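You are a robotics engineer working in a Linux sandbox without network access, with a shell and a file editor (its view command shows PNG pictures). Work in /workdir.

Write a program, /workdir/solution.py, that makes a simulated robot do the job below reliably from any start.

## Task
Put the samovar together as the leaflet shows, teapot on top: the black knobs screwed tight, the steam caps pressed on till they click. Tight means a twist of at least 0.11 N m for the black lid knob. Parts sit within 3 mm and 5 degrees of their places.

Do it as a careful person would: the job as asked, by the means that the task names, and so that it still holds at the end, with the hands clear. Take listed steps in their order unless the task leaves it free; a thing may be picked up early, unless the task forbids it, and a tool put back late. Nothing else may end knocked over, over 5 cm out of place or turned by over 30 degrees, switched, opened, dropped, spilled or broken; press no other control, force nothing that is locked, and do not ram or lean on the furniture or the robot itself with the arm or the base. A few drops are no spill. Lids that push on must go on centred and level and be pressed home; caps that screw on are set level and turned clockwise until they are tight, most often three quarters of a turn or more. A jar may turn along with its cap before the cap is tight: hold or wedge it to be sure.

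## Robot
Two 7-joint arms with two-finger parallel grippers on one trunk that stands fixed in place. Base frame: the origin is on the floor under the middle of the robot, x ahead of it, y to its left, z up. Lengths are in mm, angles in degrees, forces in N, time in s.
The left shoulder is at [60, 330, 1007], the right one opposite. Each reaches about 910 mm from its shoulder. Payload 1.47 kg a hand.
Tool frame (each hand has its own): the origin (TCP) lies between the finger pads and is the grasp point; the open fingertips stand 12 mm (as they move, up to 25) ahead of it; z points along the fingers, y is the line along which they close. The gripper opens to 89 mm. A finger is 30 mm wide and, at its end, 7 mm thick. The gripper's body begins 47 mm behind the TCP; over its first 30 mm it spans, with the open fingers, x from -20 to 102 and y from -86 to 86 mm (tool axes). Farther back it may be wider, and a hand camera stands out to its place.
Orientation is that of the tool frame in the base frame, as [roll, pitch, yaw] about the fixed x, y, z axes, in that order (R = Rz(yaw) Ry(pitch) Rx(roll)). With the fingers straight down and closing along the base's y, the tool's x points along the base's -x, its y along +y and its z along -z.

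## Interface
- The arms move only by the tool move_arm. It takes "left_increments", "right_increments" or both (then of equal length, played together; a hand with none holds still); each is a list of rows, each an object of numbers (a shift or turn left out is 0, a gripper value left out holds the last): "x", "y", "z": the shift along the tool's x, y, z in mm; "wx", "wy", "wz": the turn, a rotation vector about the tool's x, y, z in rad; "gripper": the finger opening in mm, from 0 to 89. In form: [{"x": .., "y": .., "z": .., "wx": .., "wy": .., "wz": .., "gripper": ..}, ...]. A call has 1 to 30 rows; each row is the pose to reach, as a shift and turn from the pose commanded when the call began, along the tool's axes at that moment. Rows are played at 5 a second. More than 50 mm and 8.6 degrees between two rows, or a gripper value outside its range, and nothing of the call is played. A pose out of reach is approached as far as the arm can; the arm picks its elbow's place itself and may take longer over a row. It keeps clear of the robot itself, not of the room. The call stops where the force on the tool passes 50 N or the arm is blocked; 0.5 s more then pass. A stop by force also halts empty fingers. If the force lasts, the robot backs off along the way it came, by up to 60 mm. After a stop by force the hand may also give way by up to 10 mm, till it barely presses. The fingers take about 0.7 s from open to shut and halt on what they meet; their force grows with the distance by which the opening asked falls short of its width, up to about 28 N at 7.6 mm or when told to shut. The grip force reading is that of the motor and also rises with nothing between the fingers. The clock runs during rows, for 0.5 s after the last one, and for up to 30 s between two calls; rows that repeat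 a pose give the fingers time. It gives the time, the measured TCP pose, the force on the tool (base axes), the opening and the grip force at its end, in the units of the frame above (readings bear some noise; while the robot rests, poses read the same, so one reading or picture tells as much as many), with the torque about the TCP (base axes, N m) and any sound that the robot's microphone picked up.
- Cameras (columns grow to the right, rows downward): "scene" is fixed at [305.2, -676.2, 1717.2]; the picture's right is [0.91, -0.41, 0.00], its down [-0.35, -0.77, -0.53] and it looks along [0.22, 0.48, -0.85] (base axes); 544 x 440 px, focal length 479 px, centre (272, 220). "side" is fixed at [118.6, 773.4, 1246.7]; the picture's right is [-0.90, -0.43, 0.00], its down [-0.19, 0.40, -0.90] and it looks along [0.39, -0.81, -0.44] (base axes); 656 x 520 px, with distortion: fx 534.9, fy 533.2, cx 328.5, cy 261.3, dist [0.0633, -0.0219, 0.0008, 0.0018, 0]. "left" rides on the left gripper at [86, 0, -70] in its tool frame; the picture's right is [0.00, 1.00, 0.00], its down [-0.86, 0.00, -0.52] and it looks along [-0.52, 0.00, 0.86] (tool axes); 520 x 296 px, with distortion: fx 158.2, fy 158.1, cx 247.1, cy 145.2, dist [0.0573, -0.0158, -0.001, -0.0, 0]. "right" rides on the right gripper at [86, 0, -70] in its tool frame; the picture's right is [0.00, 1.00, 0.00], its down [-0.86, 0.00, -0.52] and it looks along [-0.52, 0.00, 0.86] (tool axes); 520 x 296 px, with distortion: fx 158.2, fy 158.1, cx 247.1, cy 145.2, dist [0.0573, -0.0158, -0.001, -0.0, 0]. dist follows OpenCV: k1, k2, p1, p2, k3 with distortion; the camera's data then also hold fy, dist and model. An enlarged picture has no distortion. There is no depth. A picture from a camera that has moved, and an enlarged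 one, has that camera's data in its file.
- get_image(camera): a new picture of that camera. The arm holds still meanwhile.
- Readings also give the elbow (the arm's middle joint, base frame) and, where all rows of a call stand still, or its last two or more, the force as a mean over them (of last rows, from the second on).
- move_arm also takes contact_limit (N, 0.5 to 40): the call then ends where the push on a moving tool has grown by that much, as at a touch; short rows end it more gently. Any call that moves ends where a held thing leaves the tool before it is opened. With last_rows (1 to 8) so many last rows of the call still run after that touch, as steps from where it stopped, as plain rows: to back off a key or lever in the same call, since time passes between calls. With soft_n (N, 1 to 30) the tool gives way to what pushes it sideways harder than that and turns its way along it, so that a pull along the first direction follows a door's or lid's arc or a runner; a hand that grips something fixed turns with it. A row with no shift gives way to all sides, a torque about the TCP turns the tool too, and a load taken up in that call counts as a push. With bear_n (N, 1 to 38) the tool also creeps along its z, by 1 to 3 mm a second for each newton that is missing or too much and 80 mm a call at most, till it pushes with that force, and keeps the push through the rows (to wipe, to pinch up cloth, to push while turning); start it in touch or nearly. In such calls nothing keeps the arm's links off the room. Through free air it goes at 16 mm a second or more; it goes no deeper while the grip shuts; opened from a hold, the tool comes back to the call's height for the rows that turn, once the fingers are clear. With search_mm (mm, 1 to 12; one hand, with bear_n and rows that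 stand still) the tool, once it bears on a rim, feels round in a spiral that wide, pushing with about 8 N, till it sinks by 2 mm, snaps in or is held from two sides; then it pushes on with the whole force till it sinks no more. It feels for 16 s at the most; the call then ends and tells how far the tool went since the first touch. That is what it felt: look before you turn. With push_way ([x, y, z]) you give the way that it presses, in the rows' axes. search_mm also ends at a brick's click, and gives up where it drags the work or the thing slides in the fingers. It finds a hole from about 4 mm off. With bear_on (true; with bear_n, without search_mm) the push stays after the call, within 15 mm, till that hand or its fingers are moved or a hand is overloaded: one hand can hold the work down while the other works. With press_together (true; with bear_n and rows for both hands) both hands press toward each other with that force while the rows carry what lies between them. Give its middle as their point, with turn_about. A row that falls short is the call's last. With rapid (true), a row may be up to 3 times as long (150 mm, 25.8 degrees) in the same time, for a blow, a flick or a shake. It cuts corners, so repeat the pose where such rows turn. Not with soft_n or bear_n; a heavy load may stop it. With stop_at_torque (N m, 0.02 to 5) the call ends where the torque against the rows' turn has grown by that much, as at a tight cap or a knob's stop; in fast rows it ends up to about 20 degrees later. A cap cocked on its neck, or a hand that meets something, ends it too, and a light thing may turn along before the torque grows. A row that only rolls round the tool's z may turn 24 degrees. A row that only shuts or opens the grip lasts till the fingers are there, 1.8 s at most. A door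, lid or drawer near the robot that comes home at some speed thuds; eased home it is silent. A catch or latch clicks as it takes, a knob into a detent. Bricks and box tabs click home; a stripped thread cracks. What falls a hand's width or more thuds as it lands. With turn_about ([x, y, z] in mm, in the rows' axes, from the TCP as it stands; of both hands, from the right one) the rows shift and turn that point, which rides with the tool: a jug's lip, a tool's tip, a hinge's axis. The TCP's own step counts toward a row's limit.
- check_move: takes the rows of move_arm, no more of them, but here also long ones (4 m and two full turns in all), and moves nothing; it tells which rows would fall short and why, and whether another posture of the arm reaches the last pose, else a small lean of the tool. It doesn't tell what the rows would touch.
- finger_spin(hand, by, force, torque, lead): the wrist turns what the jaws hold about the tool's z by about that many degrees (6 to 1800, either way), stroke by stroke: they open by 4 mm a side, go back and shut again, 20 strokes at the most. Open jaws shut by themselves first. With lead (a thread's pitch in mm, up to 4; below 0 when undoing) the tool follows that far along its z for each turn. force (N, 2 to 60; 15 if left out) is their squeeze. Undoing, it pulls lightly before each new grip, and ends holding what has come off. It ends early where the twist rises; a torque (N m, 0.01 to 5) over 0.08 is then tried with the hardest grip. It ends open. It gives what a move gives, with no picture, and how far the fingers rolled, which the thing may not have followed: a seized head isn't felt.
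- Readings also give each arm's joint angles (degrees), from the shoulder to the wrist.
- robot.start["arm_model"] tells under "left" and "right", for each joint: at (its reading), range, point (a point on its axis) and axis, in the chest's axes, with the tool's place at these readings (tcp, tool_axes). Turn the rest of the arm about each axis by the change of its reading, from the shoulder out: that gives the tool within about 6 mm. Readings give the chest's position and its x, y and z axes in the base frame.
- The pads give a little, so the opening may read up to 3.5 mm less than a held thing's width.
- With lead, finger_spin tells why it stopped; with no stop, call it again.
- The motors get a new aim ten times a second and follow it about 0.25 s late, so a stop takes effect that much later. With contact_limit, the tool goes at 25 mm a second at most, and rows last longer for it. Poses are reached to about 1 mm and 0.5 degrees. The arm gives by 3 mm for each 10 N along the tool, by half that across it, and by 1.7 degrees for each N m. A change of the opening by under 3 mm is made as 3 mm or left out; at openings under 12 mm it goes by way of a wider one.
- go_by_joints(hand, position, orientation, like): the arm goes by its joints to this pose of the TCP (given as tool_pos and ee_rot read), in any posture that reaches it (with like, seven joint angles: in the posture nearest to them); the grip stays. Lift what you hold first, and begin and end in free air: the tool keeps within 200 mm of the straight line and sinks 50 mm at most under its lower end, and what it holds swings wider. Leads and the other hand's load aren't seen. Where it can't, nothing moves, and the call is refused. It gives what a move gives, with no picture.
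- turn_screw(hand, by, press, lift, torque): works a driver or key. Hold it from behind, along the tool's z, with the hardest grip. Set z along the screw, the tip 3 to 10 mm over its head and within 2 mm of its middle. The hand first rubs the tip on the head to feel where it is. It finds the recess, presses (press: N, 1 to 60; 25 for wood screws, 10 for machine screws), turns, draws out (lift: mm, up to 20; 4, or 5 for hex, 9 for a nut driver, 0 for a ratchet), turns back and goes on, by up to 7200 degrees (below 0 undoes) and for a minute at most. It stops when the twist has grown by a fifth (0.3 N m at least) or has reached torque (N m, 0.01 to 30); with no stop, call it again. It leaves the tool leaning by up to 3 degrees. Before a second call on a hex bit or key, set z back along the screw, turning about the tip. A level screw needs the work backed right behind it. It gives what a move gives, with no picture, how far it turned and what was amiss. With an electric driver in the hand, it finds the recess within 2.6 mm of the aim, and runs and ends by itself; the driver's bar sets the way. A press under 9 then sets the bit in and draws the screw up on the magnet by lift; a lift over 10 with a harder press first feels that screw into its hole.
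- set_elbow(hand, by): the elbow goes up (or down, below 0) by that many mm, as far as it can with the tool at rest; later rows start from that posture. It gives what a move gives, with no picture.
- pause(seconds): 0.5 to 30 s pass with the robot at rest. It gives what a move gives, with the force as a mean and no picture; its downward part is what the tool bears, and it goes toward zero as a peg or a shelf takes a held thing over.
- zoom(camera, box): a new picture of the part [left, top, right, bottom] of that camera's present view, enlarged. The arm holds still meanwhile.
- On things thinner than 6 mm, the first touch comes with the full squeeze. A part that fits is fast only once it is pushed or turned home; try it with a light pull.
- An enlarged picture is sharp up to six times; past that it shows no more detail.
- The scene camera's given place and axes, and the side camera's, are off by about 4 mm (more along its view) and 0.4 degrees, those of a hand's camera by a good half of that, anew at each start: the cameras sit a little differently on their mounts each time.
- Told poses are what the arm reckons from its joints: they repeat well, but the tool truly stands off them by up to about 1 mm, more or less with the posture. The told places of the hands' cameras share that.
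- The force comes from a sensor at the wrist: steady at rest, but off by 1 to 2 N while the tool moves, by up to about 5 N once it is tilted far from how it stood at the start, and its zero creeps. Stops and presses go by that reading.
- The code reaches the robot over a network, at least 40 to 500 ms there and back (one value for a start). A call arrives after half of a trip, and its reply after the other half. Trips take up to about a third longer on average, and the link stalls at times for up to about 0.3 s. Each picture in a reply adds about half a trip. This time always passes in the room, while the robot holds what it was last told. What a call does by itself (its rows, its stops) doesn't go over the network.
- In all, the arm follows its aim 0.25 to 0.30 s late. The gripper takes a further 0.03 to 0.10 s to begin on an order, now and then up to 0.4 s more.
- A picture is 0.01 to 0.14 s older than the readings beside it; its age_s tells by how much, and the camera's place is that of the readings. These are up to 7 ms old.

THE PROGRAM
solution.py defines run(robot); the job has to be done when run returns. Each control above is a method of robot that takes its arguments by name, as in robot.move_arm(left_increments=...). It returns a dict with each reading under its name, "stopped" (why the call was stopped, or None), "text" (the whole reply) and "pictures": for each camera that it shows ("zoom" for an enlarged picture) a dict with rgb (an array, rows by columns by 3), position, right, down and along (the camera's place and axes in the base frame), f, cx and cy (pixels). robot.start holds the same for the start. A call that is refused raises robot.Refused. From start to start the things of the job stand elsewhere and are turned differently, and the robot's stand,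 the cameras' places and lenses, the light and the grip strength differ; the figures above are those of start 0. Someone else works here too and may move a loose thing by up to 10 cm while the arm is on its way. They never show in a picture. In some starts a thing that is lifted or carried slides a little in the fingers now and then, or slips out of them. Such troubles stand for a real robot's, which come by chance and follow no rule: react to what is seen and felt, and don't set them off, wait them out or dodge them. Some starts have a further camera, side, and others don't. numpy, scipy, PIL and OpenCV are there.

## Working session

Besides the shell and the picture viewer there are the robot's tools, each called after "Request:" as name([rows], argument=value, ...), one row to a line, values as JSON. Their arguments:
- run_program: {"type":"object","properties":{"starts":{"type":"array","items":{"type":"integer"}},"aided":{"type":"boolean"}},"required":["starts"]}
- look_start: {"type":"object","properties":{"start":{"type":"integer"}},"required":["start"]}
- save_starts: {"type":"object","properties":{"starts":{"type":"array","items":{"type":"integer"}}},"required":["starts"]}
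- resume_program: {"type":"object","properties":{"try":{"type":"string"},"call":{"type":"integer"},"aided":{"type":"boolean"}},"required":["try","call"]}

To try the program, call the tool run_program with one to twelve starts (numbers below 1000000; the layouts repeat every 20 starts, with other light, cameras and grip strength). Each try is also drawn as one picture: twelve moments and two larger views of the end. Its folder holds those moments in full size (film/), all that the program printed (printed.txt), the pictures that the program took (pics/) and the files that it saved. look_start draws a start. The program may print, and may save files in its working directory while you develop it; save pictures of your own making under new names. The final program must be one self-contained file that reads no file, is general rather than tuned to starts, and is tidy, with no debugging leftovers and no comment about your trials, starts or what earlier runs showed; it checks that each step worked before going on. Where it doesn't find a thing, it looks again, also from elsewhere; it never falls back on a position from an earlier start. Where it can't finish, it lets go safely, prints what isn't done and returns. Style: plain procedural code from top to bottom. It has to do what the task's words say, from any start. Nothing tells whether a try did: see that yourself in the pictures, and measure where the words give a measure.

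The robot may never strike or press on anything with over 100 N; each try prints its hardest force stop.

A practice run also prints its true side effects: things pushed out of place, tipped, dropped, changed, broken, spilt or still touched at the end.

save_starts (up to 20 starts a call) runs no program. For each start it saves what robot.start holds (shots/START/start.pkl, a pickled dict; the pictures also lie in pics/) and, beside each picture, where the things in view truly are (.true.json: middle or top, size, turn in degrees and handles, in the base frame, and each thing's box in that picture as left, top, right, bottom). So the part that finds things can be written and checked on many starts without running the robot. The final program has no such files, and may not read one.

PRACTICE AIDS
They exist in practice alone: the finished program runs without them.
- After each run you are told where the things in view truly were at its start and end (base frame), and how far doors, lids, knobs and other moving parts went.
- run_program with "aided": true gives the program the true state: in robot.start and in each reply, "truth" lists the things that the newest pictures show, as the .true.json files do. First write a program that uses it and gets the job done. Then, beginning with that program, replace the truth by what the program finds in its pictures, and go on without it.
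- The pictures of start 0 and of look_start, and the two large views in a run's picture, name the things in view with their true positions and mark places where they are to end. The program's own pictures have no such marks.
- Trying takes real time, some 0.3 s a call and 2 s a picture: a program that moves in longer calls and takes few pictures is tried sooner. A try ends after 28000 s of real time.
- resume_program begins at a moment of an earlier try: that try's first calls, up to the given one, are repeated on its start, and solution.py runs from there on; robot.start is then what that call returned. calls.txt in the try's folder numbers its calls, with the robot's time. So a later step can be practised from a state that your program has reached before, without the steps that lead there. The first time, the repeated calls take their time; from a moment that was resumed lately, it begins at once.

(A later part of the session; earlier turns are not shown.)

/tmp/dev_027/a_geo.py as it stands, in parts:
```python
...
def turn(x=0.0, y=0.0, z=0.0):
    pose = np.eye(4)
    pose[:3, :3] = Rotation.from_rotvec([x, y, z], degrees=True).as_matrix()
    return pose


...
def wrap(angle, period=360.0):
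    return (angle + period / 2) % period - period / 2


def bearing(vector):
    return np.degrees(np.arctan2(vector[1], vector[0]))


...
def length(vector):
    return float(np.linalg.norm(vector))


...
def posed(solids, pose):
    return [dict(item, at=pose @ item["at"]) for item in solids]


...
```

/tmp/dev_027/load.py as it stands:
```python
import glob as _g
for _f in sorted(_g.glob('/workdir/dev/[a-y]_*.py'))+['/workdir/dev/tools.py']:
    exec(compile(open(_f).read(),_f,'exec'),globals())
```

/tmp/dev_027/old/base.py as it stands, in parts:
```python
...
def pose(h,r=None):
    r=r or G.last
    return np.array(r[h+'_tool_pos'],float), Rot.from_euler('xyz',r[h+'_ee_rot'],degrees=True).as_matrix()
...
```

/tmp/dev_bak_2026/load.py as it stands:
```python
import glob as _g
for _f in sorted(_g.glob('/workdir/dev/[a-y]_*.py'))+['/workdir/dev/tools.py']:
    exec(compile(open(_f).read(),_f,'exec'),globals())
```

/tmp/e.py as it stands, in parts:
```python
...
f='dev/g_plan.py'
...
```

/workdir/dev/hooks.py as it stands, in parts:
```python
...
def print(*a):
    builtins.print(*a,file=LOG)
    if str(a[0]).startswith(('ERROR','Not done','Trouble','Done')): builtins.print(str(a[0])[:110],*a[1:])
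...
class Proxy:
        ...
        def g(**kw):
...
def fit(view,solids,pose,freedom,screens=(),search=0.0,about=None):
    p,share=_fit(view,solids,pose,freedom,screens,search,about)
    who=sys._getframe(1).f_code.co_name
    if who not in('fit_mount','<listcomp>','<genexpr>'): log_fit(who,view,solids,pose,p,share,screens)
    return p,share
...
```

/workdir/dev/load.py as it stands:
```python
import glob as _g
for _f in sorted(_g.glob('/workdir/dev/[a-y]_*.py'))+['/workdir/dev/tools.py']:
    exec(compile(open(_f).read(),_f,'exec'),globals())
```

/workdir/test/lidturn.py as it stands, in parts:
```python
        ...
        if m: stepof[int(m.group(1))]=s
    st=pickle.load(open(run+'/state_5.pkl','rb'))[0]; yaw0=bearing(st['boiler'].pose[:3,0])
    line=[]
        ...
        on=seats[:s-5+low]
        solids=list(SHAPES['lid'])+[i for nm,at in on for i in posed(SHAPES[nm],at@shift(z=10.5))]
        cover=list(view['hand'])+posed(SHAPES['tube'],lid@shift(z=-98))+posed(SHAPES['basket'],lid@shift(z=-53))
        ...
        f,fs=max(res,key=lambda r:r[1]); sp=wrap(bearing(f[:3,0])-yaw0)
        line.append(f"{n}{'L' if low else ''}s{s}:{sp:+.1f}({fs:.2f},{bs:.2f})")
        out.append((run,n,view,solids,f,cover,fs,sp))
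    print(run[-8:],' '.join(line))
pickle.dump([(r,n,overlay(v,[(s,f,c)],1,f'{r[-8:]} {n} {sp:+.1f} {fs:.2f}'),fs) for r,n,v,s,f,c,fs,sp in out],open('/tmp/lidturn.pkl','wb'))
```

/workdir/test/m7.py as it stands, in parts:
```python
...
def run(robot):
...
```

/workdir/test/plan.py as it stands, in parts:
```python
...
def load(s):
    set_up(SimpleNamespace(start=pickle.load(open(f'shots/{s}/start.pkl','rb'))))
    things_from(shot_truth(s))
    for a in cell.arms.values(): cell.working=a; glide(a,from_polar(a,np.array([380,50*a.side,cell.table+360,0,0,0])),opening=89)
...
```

```bash
cd /workdir && sed -n '/== state 5/,/== state 7/p' runs/029_start97/log.txt | cut -c1-200; python - <<'EOF'
import pickle
J=pickle.load(open('/workdir/runs/029_start97/joints.pkl','rb'))
for j in J:
    if 205<=j[0]<=235 or 400<=j[0]<=420: print(j[0],j[2],j[3],j[4],j[5][-1],j[7])
EOF
grep -h "tight after" runs/02[79]*/log.txt | awk '{print $3}' | sort -n | tr '\n' ' '
```

```text
  == state 5 at call 189
STEP knob final  left [219.9 398.4 779.9 | az 22.0 lean 32.0] [445.4 -11.8 958.4 | az -90.5 lean 32.0] [  5.  12.  37. 100. -10.  79. -16.] real 484
  fit34 #192 locate knob share 0.88 d[-1.48 -0.34  0.04  0.    0.    0.  ] -> [214.1 396.3 739.4 | az 22.0 lean 0.0]
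    #194 t421 move_arm left n2 {'contact_limit': 3} p[218.8, 398.5, 780.3] F[0.4, 1.3, 0.2] T[-0.18, 0.05, 0.08] o38.9 g0.0  
  fit35 #197 check_hold knob share 0.89 d[ 0.28  0.05  0.44 -0.07 -0.02 -0.08] -> [213.8 396.3 784.8 | az 21.9 lean 0.1]
  fit36 #200 sight knob share 0.83 d[ 0.1   0.37  0.02  0.    0.   -0.01] -> [445.9 41.2 922.4 | az -0.0 lean 0.0]
  fit37 #201 check_hold knob share 0.81 d[ 0.02 -0.08  0.03  0.02 -0.05  0.05] -> [444.9 -6.7 944.5 | az -90.4 lean 0.2]
    #204 t439 move_arm left n3 {'contact_limit': 4} p[445.6, -11.3, 962.2] F[-0.9, 0.0, 0.8] T[-0.05, -0.05, -0.08] o22.7 g28.0 stopped in row 3 (left hand): touch 
  caught knob False pull -0.46 lowered 0.0
    #250 t510 move_arm left n5 {'stop_at_torque': 0.06} p[446.5, -10.6, 961.0] F[-0.4, 0.0, -0.2] T[-0.02, -0.09, -0.1] o22.7 g27.8 stopped in row 2 (left hand): the torque grew by the amount asked 
    #262 t528 move_arm left n5 {'stop_at_torque': 0.06} p[445.9, -11.2, 961.3] F[-1.1, 1.0, 0.2] T[-0.15, -0.2, -0.16] o22.7 g27.5 stopped in row 4 (left hand): the torque grew by the amount asked 
    #356 t676 move_arm left n5 {'stop_at_torque': 0.06} p[445.4, -11.3, 959.0] F[0.3, 1.0, 0.8] T[-0.08, -0.17, -0.18] o22.7 g28.1 stopped in row 5 (left hand): the torque grew by the amount asked 
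  tight after 157 calls [-0.13 -0.05  0.14] [-3.9 -0.2  0.3]
  fit38 #365 sight knob share 0.67 d[ 0.23 -0.52  0.19  0.    0.   -1.62] -> [446.1 40.6 922.6 | az -1.6 lean 0.0]
    #367 t690 move_arm left n3 {'contact_limit': 10} p[447.8, -11.4, 959.7] F[-1.72, -1.23, -0.09] T[-0.21, -0.05, -0.09] o22.7 g28.0  
  fit39 #369 sight knob share 0.66 d[-0.43  0.58  0.33  0.    0.    1.78] -> [445.7 41.2 922.7 | az 1.8 lean 0.0]
    #371 t695 move_arm left n3 {'contact_limit': 10} p[447.2, -11.4, 959.5] F[-1.68, -0.2, -0.1] T[-0.07, -0.09, -0.03] o22.7 g28.3  
  fit40 #373 sight knob share 0.67 d[0.38 0.18 0.17 0.   0.   0.6 ] -> [446.1 41.4 922.6 | az 0.6 lean 0.0]
  fit41 #376 seen_pose knob share 0.85 d[-0.21  0.39  0.65 -0.14  0.05 -0.  ] -> [446.1 -6.2 918.5 | az -89.8 lean 0.1]
  == state 6 at call 376
STEP knob final  left [225.7 228.7 779.9 | az -30.0 lean 32.0] [445.9 94.0 958.4 | az 90.2 lean 32.0] [ 36.  43.  30.  54. -32. 117. -23.] real 929
  fit42 #378 locate knob share 0.91 d[-1.09  0.62  0.01  0.    0.    0.  ] -> [220.6 231.6 739.4 | az -30.0 lean 0.0]
    #380 t711 move_arm left n2 {'contact_limit': 3} p[225.2, 229.2, 780.0] F[-0.2, 1.2, -0.5] T[-0.17, 0.02, 0.07] o38.4 g0.0  
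  fit43 #383 check_hold knob share 0.89 d[ 0.19 -0.18  0.55 -0.04  0.06 -0.08] -> [220.4 231.3 785.1 | az -30.1 lean 0.1]
  fit44 #386 sight knob share 0.82 d[-0.4  -0.35 -0.18  0.    0.    0.08] -> [445.7 41.0 922.2 | az 0.1 lean 0.0]
  fit45 #387 check_hold knob share 0.87 d[ 0.04  0.18  0.03  0.08 -0.03 -0.03] -> [445.8 89.6 943.6 | az 90.2 lean 0.1]
    #390 t728 move_arm left n3 {'contact_limit': 4} p[445.9, 93.9, 961.7] F[0.9, 1.0, 0.2] T[-0.15, 0.15, -0.1] o22.4 g27.7 stopped in row 3 (left hand): touch 
  caught knob False pull -0.28 lowered 0.0
    #429 t783 move_arm left n4 {'stop_at_torque': 0.06} p[447.0, 93.8, 961.1] F[1.3, 1.3, 0.1] T[-0.19, 0.11, -0.06] o22.7 g27.7 stopped in row 3 (left hand): the torque grew by the amount asked 
    #602 t1034 move_arm left n4 {'stop_at_torque': 0.06} p[447.5, 94.0, 958.4] F[0.8, 1.5, -0.3] T[-0.21, 0.17, -0.04] o22.7 g28.3 stopped in row 4 (left hand): the torque grew by the amount asked 
  tight after 233 calls [-0.17  0.12  0.1 ] [3.6 1.4 2.4]
  fit46 #627 sight knob share 0.64 d[-1.63 -0.5  -0.08  0.    0.   -2.98] -> [444.1 40.5 922.3 | az -3.0 lean 0.0]
    #629 t1069 move_arm left n3 {'contact_limit': 10} p[443.2, 93.8, 958.3] F[1.79, 1.1, -0.02] T[-0.16, 0.16, -0.03] o22.7 g27.9  
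  fit47 #631 sight knob share 0.66 d[-0.44 -0.01  0.06  0.    0.    0.56] -> [443.6 40.5 922.4 | az 0.6 lean 0.0]
  fit48 #634 seen_pose knob share 0.89 d[ 0.3  -0.38  0.66  0.    0.02 -0.  ] -> [443.8 88.1 918.5 | az 90.2 lean 0.0]
  == state 7 at call 634
205 left [445.6, -11.3, 962.2] [-179.7, 31.8, -90.1] -26.4 440.4
206 left [445.6, -11.3, 962.2] [-179.7, 31.8, -90.1] -26.4 441.6
207 left [444.0, -11.4, 962.2] [-179.8, 31.8, -106.2] -37.8 443.9
208 left [443.9, -11.3, 962.2] [-179.8, 31.8, -106.3] -37.8 445.1
209 left [447.3, -11.9, 961.9] [-179.9, 32.0, -74.3] -15.5 447.1
210 left [447.1, -11.9, 961.9] [-180.0, 32.0, -74.3] -15.5 448.4
211 left [446.3, -11.4, 962.0] [-180.0, 31.9, -77.3] -17.7 449.6
212 left [446.2, -11.3, 962.0] [-179.9, 31.7, -80.3] -19.8 450.8
213 left [446.6, -11.6, 962.0] [-179.8, 31.7, -83.5] -22.2 452.1
214 left [444.3, -10.9, 961.6] [-179.8, 31.8, -106.3] -38.2 453.6
215 left [444.3, -10.9, 961.5] [-179.8, 31.8, -106.3] -38.2 454.8
216 left [447.0, -10.8, 962.3] [-179.3, 31.7, -73.9] -15.5 456.8
217 left [446.8, -11.1, 962.3] [-179.3, 31.6, -74.0] -15.5 458.1
218 left [444.8, -11.3, 962.1] [-179.4, 31.8, -106.2] -37.8 459.9
219 left [444.4, -10.9, 961.6] [-179.5, 31.9, -105.9] -37.6 461.1
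220 left [446.8, -11.2, 961.6] [-179.6, 31.7, -74.0] -15.3 463.2
221 left [446.9, -11.1, 961.5] [-179.6, 31.7, -74.1] -15.3 464.4
222 left [443.5, -11.4, 961.3] [-179.6, 31.7, -105.7] -37.8 466.3
223 left [443.6, -10.3, 961.2] [-179.6, 32.2, -106.1] -38.0 467.5
224 left [447.6, -11.0, 962.2] [-179.5, 31.9, -74.1] -15.3 469.5
225 left [447.3, -11.2, 962.3] [-179.5, 31.9, -74.2] -15.4 470.9
226 left [444.5, -11.0, 962.0] [-179.6, 32.1, -106.1] -38.0 472.8
227 left [443.9, -11.1, 961.0] [-179.6, 32.2, -106.1] -37.9 474.0
228 left [447.0, -11.1, 961.1] [-179.7, 32.0, -74.2] -15.7 476.0
229 left [447.0, -11.1, 961.1] [-179.7, 32.0, -74.2] -15.8 477.2
230 left [443.8, -11.1, 961.0] [-179.8, 31.8, -106.0] -37.7 479.1
231 left [443.8, -11.0, 961.1] [-179.8, 31.8, -106.0] -37.7 480.3
232 left [447.1, -11.3, 961.8] [179.9, 31.8, -74.1] -15.5 482.3
233 left [446.9, -11.4, 962.0] [179.9, 31.8, -74.2] -15.5 483.6
234 left [444.2, -11.4, 961.8] [-179.9, 31.7, -106.5] -38.0 485.4
235 left [444.2, -10.8, 960.8] [-179.9, 31.7, -106.0] -37.6 486.6
400 left [447.7, 93.8, 961.7] [-179.7, 31.7, 70.6] 69.7 742.3
401 left [447.3, 94.0, 960.9] [-179.6, 31.7, 70.4] 69.4 743.5
402 left [444.1, 94.1, 960.6] [-179.6, 31.5, 106.8] 96.1 745.6
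403 left [444.4, 94.1, 960.8] [-179.6, 31.6, 106.7] 96.1 746.8
404 left [444.5, 93.9, 961.1] [-179.6, 31.5, 103.7] 93.5 748.0
405 left [445.0, 94.0, 961.0] [-179.8, 31.6, 100.6] 90.8 749.3
406 left [445.5, 93.9, 962.6] [-179.7, 31.6, 97.4] 88.3 751.3
407 left [447.8, 93.7, 961.4] [-179.8, 31.7, 70.7] 69.6 752.9
408 left [447.3, 92.5, 961.0] [-179.8, 31.8, 70.3] 69.4 755.4
409 left [444.1, 93.3, 961.0] [-179.6, 32.0, 106.5] 95.5 757.4
410 left [444.5, 93.3, 961.4] [-179.7, 32.0, 106.4] 95.4 758.7
411 left [445.2, 93.2, 961.3] [-179.8, 31.9, 103.4] 93.0 759.9
412 left [445.5, 93.6, 961.3] [-179.8, 31.7, 100.4] 90.7 761.1
413 left [445.4, 93.5, 961.3] [-179.8, 31.7, 97.4] 88.2 762.3
414 left [445.7, 93.8, 961.3] [-179.8, 31.8, 94.3] 85.8 763.6
415 left [446.1, 93.8, 961.3] [-179.7, 31.8, 91.3] 83.5 764.9
416 left [446.0, 93.7, 961.3] [-179.8, 31.7, 88.5] 81.5 766.1
417 left [446.3, 93.6, 961.4] [-179.8, 31.7, 85.6] 79.4 767.3
418 left [446.7, 93.7, 961.4] [-179.7, 31.8, 82.6] 77.3 768.5
419 left [446.4, 93.7, 961.4] [-179.6, 31.8, 79.4] 75.2 769.8
420 left [446.6, 93.7, 961.4] [-179.7, 31.7, 76.4] 73.3 771.0
50 50 53 53 54 54 54 55 55 56 56 56 57 57 57 57 57 57 57 57 57 58 58 58 58 59 59 60 61 62 63 63 64 65 65 66 66 66 69 69 72 73 75 75 115 157 162 233 
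```

```bash
cd /workdir && for r in runs/02[4-9]*; do [ -f $r/log.txt ] && grep -B1 "tight after" $r/log.txt | tr '\n' ' ' | grep -o "g[0-9.]* stopped\|tight after [0-9]* calls \[[^]]*\]" | tr '\n' ' ' | sed "s/stopped//g; s/tight after//g; s/calls//g; s|^|${r:5}: |"; echo; done | grep "g1\|g2[0-5]" | cut -c1-160; cat dev/g_plan.py
```

```text
026_start78: g24.0   58  [-0.02 -0.17  0.17] g23.8   54  [-0.17  0.14  0.18] 
027_start88: g24.8   58  [ 0.03 -0.06  0.19] g24.4   64  [-0.02  0.04  0.21] 
029_start109: g20.8   63  [0.07 0.   0.19] g20.8   58  [0.   0.08 0.19] 
029_start92: g21.7   56  [-0.03 -0.14  0.19] g21.8   115  [-0.07  0.02  0.2 ] 
029_start99: g22.2   73  [0.   0.26 0.16] g21.8   57  [0.03 0.01 0.18] 


# ---------------------------------------------------------------- choosing a hand and a grip

TILTS = (0, 8, -8, 16, -16, 24, -24, 32, -32, 40)
STEEPEST = 61
LIFT = 45


def pinch(contact, width, depth, azimuths=(0,), tilts=TILTS, offset=0):
    """Where the pads take a part, how far apart, how much lower they reach, how the hand may stand, and how far
    from their middle they take it."""
    return SimpleNamespace(**locals())


def part(title, *pinches):
    """The last of the pinches also serves to stand the part up when it has fallen over."""
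    return SimpleNamespace(**locals())


PARTS = {
    "plug": part("tap plug", pinch((0, 0, 47), 35.7, 12, (90,))),
    "pan": part("ash pan", pinch((54, 0, 9.6), 16.5, 7, (180,), (62,)),
                pinch((-8, 0, 11), 50.6, 7.5, (0, 180), (0, 12, -12, 24))),
    "tube": part("fire tube", pinch((0, 0, 132), 44, 18), pinch((0, 0, 110), 44, 0, tilts=())),
    "basket": part("charcoal basket", pinch((0, 0, 108), 42.6, 4.5)),
    "lid": part("samovar lid", pinch((0, 0, 23), 52, 9, range(0, 180, 15))),
    "knob": part("lid knob", pinch((0, 0, 19), 23, 8, offset=7)),
    "cap": part("steam cap", pinch((0, 0, 8), 16, 5.5)),
    "crown": part("teapot crown", pinch((0, 0, 49), 85, 12), pinch((0, 0, 12), 52, 0, tilts=())),
    "teapot": part("teapot", pinch((0, 0, 59), 55, 5, range(0, 360, 15))),
    "strainer": part("tea strainer", pinch((0, 0, 40), 53, 4.5)),
    "teapot lid": part("teapot lid", pinch((0, 0, 22), 16, 7.5), pinch((0, 0, 8), 53, 0, tilts=())),
}


def alike(name, pose):
    """The poses in which a part looks as it does at this one."""
    count, ends = SYMMETRY[name], [pose]
    if name == "tube" and lean(pose) > 45:
        ends.append(pose @ shift(z=HEIGHTS[name]) @ turn(x=180))
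    return [end @ turn(z=index * 360 / count) for end in ends for index in range(count)]


def upright_grip(name, spot, pose):
    """The tool's poses in a part's frame: at the part, drawn back from it, raised to look at it, and lifting it.
    Also how wide the fingers open to take it and to let it go, and the least that they may close to."""
    near = backed(pose, spot.depth + 14)
    over = raised(near, max(HEIGHTS[name] + 22 - place(near, [0, 0, fingertip(spot.width)])[2], 0))
    return SimpleNamespace(pose=pose, near=near, over=over, away=raised(pose, LIFT), contact=np.array(spot.contact),
                           width=spot.width, wide=min(spot.width + 16, WIDEST), slack=min(spot.width + 7, WIDEST),
                           least=spot.width - 5)


def fallen_grip(name, contact, width, pose, least):
    """The same for a part that lies: the tool comes and goes along its own axis, with the fingers clear of it all."""
    near = backed(pose, width / 2 + 26)
    wide = min(2 * abs(place(inverse(pose), CLOUDS[name])[:, 1]).max() + 14, width + 40, WIDEST)
    return SimpleNamespace(pose=pose, near=near, over=backed(near, 20), away=backed(pose, LIFT),
                           contact=np.array(contact), width=width, wide=wide, slack=wide, least=least)


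def keeps_off(name, grip):
    """Whether only the pads touch the part."""
    return all(box_gap(grip.pose, hand_boxes(grip.width + slack), balls_of(name, np.eye(4))) > gap
               for slack, gap in ((6, 1.5), (16, 3)))


def grips(name):
    """The ways to hold an upright part, each with its cost."""
    for spot in PARTS[name].pinches:
        for tilt, azimuth in product(spot.tilts, spot.azimuths):
            sine, cosine = abs(np.sin(np.radians(tilt))), np.cos(np.radians(tilt))
            inward = min(15, spot.depth / max(2 * sine, 1e-6))
            along, overlap = np.sign(tilt) * (15 - inward) or spot.offset, (spot.depth - inward * sine) / cosine
            pose = shift(*spot.contact) @ downward(azimuth, tilt) @ shift(along, 0, overlap - fingertip(spot.width))
            grip = upright_grip(name, spot, pose)
            if keeps_off(name, grip):
                yield abs(tilt) / 5, grip


def slanted_grips(name, tilt):
    """The ways to hold a fallen part with the tool at an angle to its axis, each with its cost."""
    spot = PARTS[name].pinches[-1]
    for azimuth, along, overlap in product(spot.azimuths, (0, 5, 10, -5, -10), (12, 7, 4, 2.5)):
        pose = shift(*spot.contact) @ downward(azimuth, tilt) @ shift(-along, 0, overlap - fingertip(spot.width))
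        grip = fallen_grip(name, spot.contact, spot.width, pose, spot.width - 5)
        if keeps_off(name, grip):
            yield abs(along) / 3 + 24 / overlap, grip


def rough_grips(thing):
    """The ways to pinch a fallen part just as it lies, each with its cost."""
    cloud, back = place(thing.pose, CLOUDS[thing.name]), inverse(thing.pose)
    for share, azimuth, tilt in product((0.5, 0.15, 0.85), range(0, 360, 15), (0, 20, -20, 40, -40, 55, 65)):
        middle = place(thing.pose, (0, 0, share * HEIGHTS[thing.name]))
        tip = shift(*middle[:2], max(middle[2] - 12, cloud[:, 2].min() + 3)) @ downward(azimuth, tilt)
        tip = tip @ shift(15 * np.sign(tilt))
        local = place(inverse(tip), cloud)
        held = local[(abs(local[:, 0]) < 15) & (local[:, 2] < 0), 1]
        if len(held) and np.ptp(held) < WIDEST - 10:
            width, pose = np.ptp(held), back @ tip @ shift(y=(held.min() + held.max()) / 2)
            grip = fallen_grip(thing.name, place(back, middle), width, backed(pose, fingertip(width)), 3)
            if keeps_off(thing.name, grip):
                yield abs(tilt) / 5 + width / 3 + abs(share - 0.5) * 30, grip


def drawn_out(goal, pose, distance):
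    return shift(*(goal.way * distance)) @ pose


def peeking(goal, tool):
    """The tool moved on past a goal, so that its camera sees that behind a wide load."""
    return shift(*(-goal.peek * tool[:2, 0] / length(tool[:2, 0]))) @ tool


def crowding(arm, poses, opening, balls):
    """What it costs to have the hand so near to other things."""
    if min(table_gap(pose, hand_boxes(opening)) for pose in poses) < 1:
        return np.inf
    gap = 14
    for pose in poses:
        gap = min(gap, arm_gap(arm, pose, opening, balls))
        if gap < 1:
            return np.inf
    return (14 - gap) ** 2 / 8


def start_stations(pose, grip):
    return [pose @ tool for tool in (grip.pose, grip.near, grip.over, grip.away)]


def end_stations(goal, pose, grip):
    way_in = [drawn_out(goal, pose, distance) @ grip.pose for distance in np.linspace(0, goal.entry + 15, 3)]
    return way_in + [pose @ grip.near, backed(pose @ grip.near, 25), peeking(goal, way_in[-1])]


def best_start(arm, poses, grip, balls):
    """Of the poses in which a part may be thought to stand the cheapest to take it in with a grip, after its cost."""
    options = [(max(strain(arm, tool) for tool in start_stations(pose, grip)), pose) for pose in poses
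               if table_gap(pose @ grip.pose, hand_boxes(grip.width)) > 0]
    return cheapest(options, lambda pose: (crowding(arm, start_stations(pose, grip), grip.wide, balls), pose))


def best_end(arm, name, goal, poses, grip, balls):
    """Of a part's poses at a goal the cheapest to bring it to with a grip, after its cost."""
    def cost(pose):
        astray = 0 if goal.side is None else abs(wrap(bearing((pose @ grip.pose)[:3, 0]) - goal.side))
        return max(strain(arm, tool) for tool in end_stations(goal, pose, grip)) + (astray / 12) ** 2

    def room(pose):
        if box_gap(drawn_out(goal, pose, goal.entry + 15), part_box(name), balls) < 5:
            return np.inf, pose
        return crowding(arm, end_stations(goal, pose, grip), grip.slack, balls), pose

    return cheapest([(cost(pose), pose) for pose in poses], room)


def ways_home(name, goal, balls):
    """The hands and grips that can bring a part to a goal, each with its cost and the part's pose there."""
    ways = []
    for cost, grip in grips(name):
        for arm in cell.arms.values():
            more, end = best_end(arm, name, goal, alike(name, goal.pose), grip, balls)
            if end is not None:
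                ways.append((cost + more, SimpleNamespace(arm=arm, grip=grip, goal=goal, end=end)))
    return ways


def best_move(thing, pose, ways, balls):
    """The best of those ways for a thing that stands at a pose, or None."""
    def rate(way):
        cost, start = best_start(way.arm, alike(thing.name, pose), way.grip, balls)
        return cost, SimpleNamespace(thing=thing, start=start, **vars(way))

    return cheapest(ways, rate)[1]


def spot_goal(pose):
    return SimpleNamespace(host=None, pose=pose, entry=0, way=UP, side=None, peek=0)


def free_spots(thing, facing, near, balls):
    """Poses on the table, turned like facing, with room round them; those next to a point come first."""
    low = balls[balls[:, 2] < cell.table + HEIGHTS[thing.name] + 60]
    taken = cKDTree(low[:, :2])
    grid = np.stack(np.meshgrid(np.arange(-300, 301, 20), np.arange(-400, 401, 20)), -1).reshape(-1, 2)
    tried = []
    for spot in near[:2] + grid[np.argsort(np.linalg.norm(grid, axis=1))]:
        pose = shift(*spot, cell.table) @ turn(z=bearing(facing[:3, 0]))
        foot = place(pose, CLOUDS[thing.name][::7])[:, :2]
        if (all(length(spot - other) > 25 for other in tried) and from_edge(spot) > 45
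                and taken.query(foot)[0].min() > 24 and taken.query(spot)[0] > 30):
            tried.append(spot)
            yield pose


def moves_home(thing, goal, balls):
    """The move that takes a thing to its goal, or two with a stop on the table between them, or none."""
    ways = ways_home(thing.name, goal, balls)
    direct = best_move(thing, thing.pose, ways, balls)
    if direct or not ways:
        return [direct] if direct else []
    for spot in islice(free_spots(thing, goal.pose, drawn_out(goal, goal.pose, goal.entry + 30)[:3, 3], balls), 40):
        second = best_move(thing, spot, ways, balls)
        first = second and best_move(thing, thing.pose, ways_home(thing.name, spot_goal(spot), balls), balls)
        if first:
            return [first, second]
    return []


def room_left(moves, balls):
    """How far the balls are from the hands and their loads at the ends of such moves."""
    gaps = []
    for move in moves:
        tools = start_stations(move.start, move.grip) + end_stations(move.goal, move.end, move.grip)
        gaps += [arm_gap(move.arm, tool, move.grip.wide, balls) for tool in tools]
        gaps += [box_gap(tool @ inverse(move.grip.pose), part_box(move.thing.name), balls) for tool in tools[4:7]]
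    return min(gaps)


def handy_spots(arm, thing, balls):
    """Free spots on the table; first those at an easy distance from the shoulder, toward the thing."""
    heading = bearing(thing.pose[:3, 3] - arm.shoulder)
    return free_spots(thing, np.eye(4), place(shift(*arm.shoulder) @ turn(z=heading), (430, 0, 0)), balls)


def way_down(arm):
    """A free spot on the table, as a pose, to which a hand can bring its load upright."""
    thing, balls = arm.load, scenery(arm.load)
    poses = [spot @ turn(z=angle) for spot in islice(handy_spots(arm, thing, balls), 20) for angle in range(0, 360, 30)]
    pose = best_end(arm, thing.name, spot_goal(None), poses, arm.grip, balls)[1]
    if pose is None:
        raise Trouble("there is no place to put it down")
    return pose


def laid_at(name, spot, attitude):
    return resting(name, shift(*spot[:3, 3] - place(attitude, CLOUDS[name].mean(0))) @ attitude)


def turning_move(thing, lying, arm, grip, tilt, balls):
    """A move that takes a fallen part with a grip and puts it down with the tool at a tilt, after its cost."""
    cost, start = best_start(arm, alike(thing.name, lying), grip, balls)
    if start is None:
        return np.inf, None
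    goal, poses, balls = spot_goal(None), [], scenery(thing)
    for spot, azimuth in product(islice(handy_spots(arm, thing, balls), 30), range(0, 360, 30)):
        pose = laid_at(thing.name, spot, downward(azimuth, tilt) @ inverse(grip.pose))
        drop = max(2 - table_gap(pose @ grip.pose, hand_boxes(grip.width)), 0)
        if drop < 14:
            poses.append(raised(pose, drop))
    more, end = best_end(arm, thing.name, goal, poses, grip, balls)
    if end is None:
        return np.inf, None
    drop = end[2, 3] - resting(thing.name, end)[2, 3]
    return cost + more + drop, SimpleNamespace(arm=arm, thing=thing, grip=grip, goal=goal, start=start, end=end)


def tipping_angle(name):
    """How far a part can lean and still fall back on its foot."""
    cloud = CLOUDS[name] - CLOUDS[name].mean(0)
    heights = [-place(turn(x=angle), cloud)[:, 2].min() for angle in range(100)]
    return int(np.argmax(np.diff(heights, append=0) < 0))


def standing_move(thing, lying, balls):
    """The best move that stands a lying part up or lays an upturned one on its side, or None."""
    slope, steady, options = lean(lying), 0.6 * tipping_angle(thing.name), []
    for tilt in slope + np.array([-34, -29, -22, -12, 0, 15]):
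        left = max(tilt - STEEPEST, 0)
        if left < steady or slope > 120:
            penalty = 12 * left / steady if left < steady else 40 + abs(left - 90) / 3
            options += [(penalty + cost, (arm, grip, tilt - left))
                        for cost, grip in slanted_grips(thing.name, tilt) for arm in cell.arms.values()]
    return cheapest(options, lambda choice: turning_move(thing, lying, *choice, balls))[1]


def righting(thing, balls):
    """The move that stands a fallen part up, else one that lays it where that can be done, or none."""
    def carry(choice):
        arm, grip = choice
        cost, end = best_end(arm, thing.name, goal, [goal.pose], grip, scenery(thing))
        return cost, SimpleNamespace(arm=arm, thing=thing, grip=grip, goal=goal, start=thing.pose, end=end)

    move = standing_move(thing, thing.pose, balls)
    if move:
        return [move]
    options = [(cost + best_start(arm, [thing.pose], grip, balls)[0], (arm, grip))
               for cost, grip in rough_grips(thing) for arm in cell.arms.values()]
    cost, (arm, _) = min(options, key=lambda option: option[0], default=(np.inf, (None, None)))
    spots = islice(handy_spots(arm, thing, scenery(thing)), 0, 120, 3) if cost < np.inf else ()
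    for spot, angle in product(spots, (0, 70, -70)):
        angle += bearing(spot[:3, 3] - arm.shoulder) - bearing(thing.pose[:3, 2])
        goal = spot_goal(laid_at(thing.name, spot, turn(z=angle) @ thing.pose))
        move = cheapest(options, carry)[1]
        if move and standing_move(thing, goal.pose, scenery(thing)):
            return [move]
    return []


def move_aside(thing, moves):
    """The move that takes a thing out of the way of those moves, or none."""
    balls = scenery(thing)
    if lean(thing.pose) > 10:
        return righting(thing, balls)
    spots = (spot for spot in free_spots(thing, thing.pose, thing.pose[:3, 3], balls)
             if length(spot[:2, 3] - cell.boiler.pose[:2, 3]) > 200 and spot[0, 3] < cell.boiler.pose[0, 3] + 60
             and from_edge(spot[:3, 3]) > 80 and room_left(moves, balls_of(thing.name, spot)) > 28)
    for spot in islice(spots, 12):
        move = best_move(thing, thing.pose, ways_home(thing.name, spot_goal(spot), balls), balls)
        if move:
            return [move]
    return []


def next_move(thing, goal):
    """What to move now so that a thing gets to its goal: itself, or another part that is in the way."""
    def plan(*ignored):
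        balls = scenery(thing, *ignored)
        moves = moves_home(thing, goal, balls) if lean(thing.pose) < steepest else []
        return moves or (righting(thing, balls) if lean(thing.pose) > 10 else [])

    steepest = 50 if aloft(thing.name, thing.pose) else 10
    moves = plan()
    if moves:
        return moves[0]
    movable = [other for other in others(thing) if other.name in PARTS and not other.fitted]
    moves = plan(*movable)
    gaps = [room_left(moves, balls_of(other.name, other.pose, 6)) if moves else np.inf for other in movable]
    for index in np.argsort(gaps):
        aside = gaps[index] < 20 and move_aside(movable[index], moves)
        if aside:
            return aside[0]
    raise Trouble("no hand can take it as it lies and bring it to its place")
```

```bash
cd /workdir && python - <<'EOF'
s=open('test/lidturn.py').read()
s=s.replace("yaw0=bearing(st['boiler'].pose[:3,0])","yaw0=bearing(st['boiler'].pose[:3,0]); yaw0+=180*(abs(wrap(bearing([t for t in st['things'] if t.name=='lid'][0].pose[:3,0])-yaw0))>90)")
s=s.replace("""        line.append(""","""        g,gs=max([fit(view,solids[1:],body@turn(z=a),(0,0,0,0,0,2),cover+posed(solids[:1],body),0,body) for a in(0,-2.5,2.5,-5,5)],key=lambda r:r[1]); sq=wrap(bearing(g[:3,0])-yaw0)
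        at=seats[s-5][1]; dd=(f@at)[:2,3]-(g@at)[:2,3]; ROWS.append((run,n,s,low,sp,sq,fs,gs,bs,length(dd),body[2,3]-p[2,3]+15))
        line.append(""").replace("out=[]","out=[];ROWS=[]").replace("    print(run[-8:],' '.join(line))\n","")
s+="""
R=np.array([r[2:] for r in ROWS],float)
print(len(R),'share free %.2f fixed %.2f body %.2f'%tuple(R[:,4:7].mean(0)),'min',R[:,4:7].min(0),'dd',np.percentile(R[:,7],[50,90,99]),'dz',np.percentile(R[:,8],[1,10,50,90,99]))
for r in ROWS:
    if r[9]>0.5 or r[7]<0.45 or r[8]<0.5: print(r[0][5:],*r[1:4],np.array(r[4:]))
"""
open('test/lidturn.py','w').write(s)
EOF
OMP_NUM_THREADS=1 python test/lidturn.py runs/029* runs/027_start8[0-36-9] runs/027_start9* 2>&1 | cut -c1-200 | tail -40
```

```text
027_start80 54 6 True [0.73 0.62 0.8  0.31 0.73 0.23 0.  ]
027_start80 58 7 False [ 0.49  0.63  0.69  0.33  0.7   0.2  -0.08]
027_start80 63 8 False [ 0.    0.    0.    0.    0.84  0.   -0.47]
027_start81 43 5 True [-2.   -2.    0.85  0.37  0.82  0.2  -0.05]
027_start81 44 5 True [ 0.27  0.28  0.84  0.35  0.84  0.2  -0.03]
027_start82 41 5 True [-0.05  0.07  0.75  0.34  0.82  0.26 -0.01]
027_start82 47 6 True [-2.83 -2.9   0.81  0.31  0.86  0.2  -0.03]
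027_start82 48 6 True [-0.11 -0.22  0.82  0.31  0.84  0.22 -0.04]
027_start82 52 7 False [-0.03  1.52  0.78  0.61  0.73  1.32 -0.11]
027_start82 57 8 False [ 0.32 -0.8   0.77  0.41  0.71  0.91 -0.65]
027_start83 39 5 True [-3.02 -2.93  0.79  0.31  0.77  0.2  -0.02]
027_start83 40 5 True [-0.05 -0.17  0.78  0.32  0.82  0.22 -0.03]
027_start83 56 8 False [-0.4  -0.43  0.73  0.45  0.73  0.19 -0.04]
027_start86 44 5 True [-2.41 -2.21  0.7   0.42  0.64  0.27  0.39]
027_start86 45 5 True [-0.88 -0.85  0.66  0.41  0.67  0.22 -0.03]
027_start86 51 6 True [-3.58 -3.62  0.69  0.41  0.76  0.26 -0.15]
027_start86 52 6 True [ 0.06  0.18  0.7   0.41  0.78  0.28 -0.5 ]
027_start86 61 8 False [ 0.17  1.8   0.8   0.59  0.73  1.38 -0.13]
027_start87 47 5 True [-2.35 -2.32  0.85  0.35  0.86  0.23 -0.04]
027_start87 48 5 True [ 1.06  1.13  0.86  0.37  0.81  0.21 -0.03]
027_start87 54 6 True [-1.55 -1.56  0.83  0.37  0.88  0.21 -0.06]
027_start87 55 6 True [-0.51 -0.44  0.8   0.38  0.89  0.24 -0.05]
027_start87 63 7 False [-0.62 -2.12  0.79  0.44  0.75  1.28 -0.09]
027_start87 69 8 False [-0.68 -0.78  0.83  0.4   0.81  0.22 -0.43]
027_start88 61 8 False [-0.19 -0.22  0.77  0.4   0.81  0.24 -0.13]
027_start89 41 5 True [-1.23 -1.35  0.71  0.43  0.71  0.23 -0.01]
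027_start89 42 5 True [ 0.85  0.83  0.72  0.41  0.72  0.19 -0.01]
027_start89 48 6 True [-1.97 -1.94  0.77  0.41  0.78  0.19 -0.04]
027_start89 49 6 True [-0.33 -0.37  0.77  0.4   0.79  0.19 -0.02]
027_start89 53 7 False [-0.24 -1.76  0.76  0.39  0.74  1.25 -0.07]
027_start90 38 5 True [-0.28 -0.42  0.85  0.38  0.77  0.29 -0.39]
027_start90 44 6 True [-3.63 -3.58  0.76  0.36  0.73  0.24 -0.49]
027_start90 45 6 True [-0.25 -0.17  0.79  0.37  0.74  0.23 -0.06]
027_start90 49 7 False [-0.02  1.82  0.71  0.33  0.77  1.53 -0.16]
027_start90 52 7 False [ 0.06  1.97  0.72  0.33  0.79  1.61 -0.16]
027_start90 58 8 False [ 1.09  1.38  0.72  0.37  0.73  0.3  -0.04]
027_start90 61 8 False [ 0.77  0.8   0.7   0.39  0.72  0.12 -0.09]
027_start91 60 5 True [-0.56 -0.52  0.85  0.36  0.78  0.25  0.05]
027_start91 71 7 False [ 0.77  0.8   0.75  0.37  0.81  0.13 -0.08]
027_start91 76 8 False [ 0.71  0.52  0.78  0.43  0.78  0.33 -0.31]
```

```bash
cd /workdir && sed -i 's/length(dd),body\[2,3\]-p\[2,3\]+15))/length(dd),body[2,3]-p[2,3]+15,f[2,3]-body[2,3]))/' test/lidturn.py && cat >> test/lidturn.py <<'EOF'
for s in range(5,9):
    for low in 0,1:
        m=(R[:,0]==s)&(R[:,1]==low)
        if m.any(): print('S',s,low,m.sum(),'feature dz',np.percentile(R[m,9],[5,50,95]),'share',np.percentile(R[m,4],[5,50]),np.percentile(R[m,5],[5,50]))
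EOF
OMP_NUM_THREADS=1 python test/lidturn.py runs/029* 2>&1 | cut -c1-200 | grep "^S\|share"; grep -h "seen_pose knob\|seen_pose cap\|seen_pose lid" runs/02[79]*/log.txt | sed 's/\[/ /g; s/\]/ /g' | awk '{n[$4]++; z[$4]+=$10} END{for(k in n) print k,n[k],z[k]/n[k]}'; sed -n 1,234p dev/a_geo.py | head -60
```

```text
128 share free 0.75 fixed 0.49 body 0.78 min [0.54 0.26 0.64] dd [0.22 1.33 1.56] dz [-0.63 -0.34 -0.06  0.09  0.32]
S 5 0 12 feature dz [-0.06  0.    0.1 ] share [0.61 0.65] [0.61 0.66]
S 5 1 26 feature dz [0.59 0.77 0.81] share [0.69 0.81] [0.29 0.36]
S 6 0 13 feature dz [-0.03  0.08  0.23] share [0.65 0.69] [0.65 0.7 ]
S 6 1 25 feature dz [0.65 0.71 0.83] share [0.69 0.81] [0.35 0.39]
S 7 0 16 feature dz [0.04 0.81 0.89] share [0.55 0.75] [0.37 0.45]
S 8 0 36 feature dz [0.24 0.75 0.92] share [0.63 0.75] [0.33 0.42]
cap 48 0.487292
lid 24 -0.25
knob 48 0.4575
from itertools import islice, product
from types import SimpleNamespace

import cv2
import numpy as np
from scipy import ndimage
from scipy.optimize import least_squares
from scipy.spatial import cKDTree
from scipy.spatial.transform import Rotation


# ---------------------------------------------------------------- poses (4 x 4, mm, degrees)

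def shift(x=0.0, y=0.0, z=0.0):
    pose = np.eye(4)
    pose[:3, 3] = x, y, z
    return pose


def turn(x=0.0, y=0.0, z=0.0):
    pose = np.eye(4)
    pose[:3, :3] = Rotation.from_rotvec([x, y, z], degrees=True).as_matrix()
    return pose


def inverse(pose):
    return np.linalg.inv(pose)


def place(pose, points):
    return np.asarray(points, float) @ pose[:3, :3].T + pose[:3, 3]


def moved(pose, step):
    """The pose shifted by step[:3] and turned about its own origin by step[3:], in the outer axes."""
    result = turn(*step[3:]) @ pose
    result[:3, 3] = pose[:3, 3] + step[:3]
    return result


def raised(pose, height):
    return shift(z=height) @ pose


def backed(pose, distance):
    return pose @ shift(z=-distance)


def swung(pose, point, angle):
    """The pose turned about the upright axis through a point."""
    return shift(*point) @ turn(z=angle) @ shift(*-point) @ pose


def difference(start, end):
    """The step that takes start to end."""
    rotation = Rotation.from_matrix(end[:3, :3] @ start[:3, :3].T).as_rotvec(degrees=True)
    return np.r_[end[:3, 3] - start[:3, 3], rotation]


def wrap(angle, period=360.0):
```

```bash
cd /workdir && sed -i 's/at@shift(z=10.5))\]/at@shift(z=11.3))]/' test/lidturn.py && OMP_NUM_THREADS=1 python test/lidturn.py runs/029* runs/027_start8[0-36-9] runs/027_start9* 2>&1 | cut -c1-200 | tail -30
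```

```text
207 share free 0.77 fixed 0.76 body 0.79 min [0.   0.   0.64] dd [0.09 0.16 0.24] dz [-0.63 -0.34 -0.06  0.04  0.34]
027_start80 63 8 False [ 0.    0.    0.    0.    0.84  0.   -0.47  0.  ]
S 5 0 23 feature dz [-0.05  0.02  0.16] share [0.6  0.68] [0.6  0.68]
S 5 1 42 feature dz [-0.1   0.04  0.2 ] share [0.75 0.81] [0.73 0.79]
S 6 0 23 feature dz [0.02 0.05 0.2 ] share [0.62 0.69] [0.62 0.7 ]
S 6 1 45 feature dz [-0.    0.1   0.18] share [0.76 0.82] [0.72 0.8 ]
S 7 0 27 feature dz [0.02 0.13 0.22] share [0.7  0.79] [0.67 0.77]
S 8 0 47 feature dz [-0.05  0.03  0.23] share [0.69 0.78] [0.63 0.77]
```

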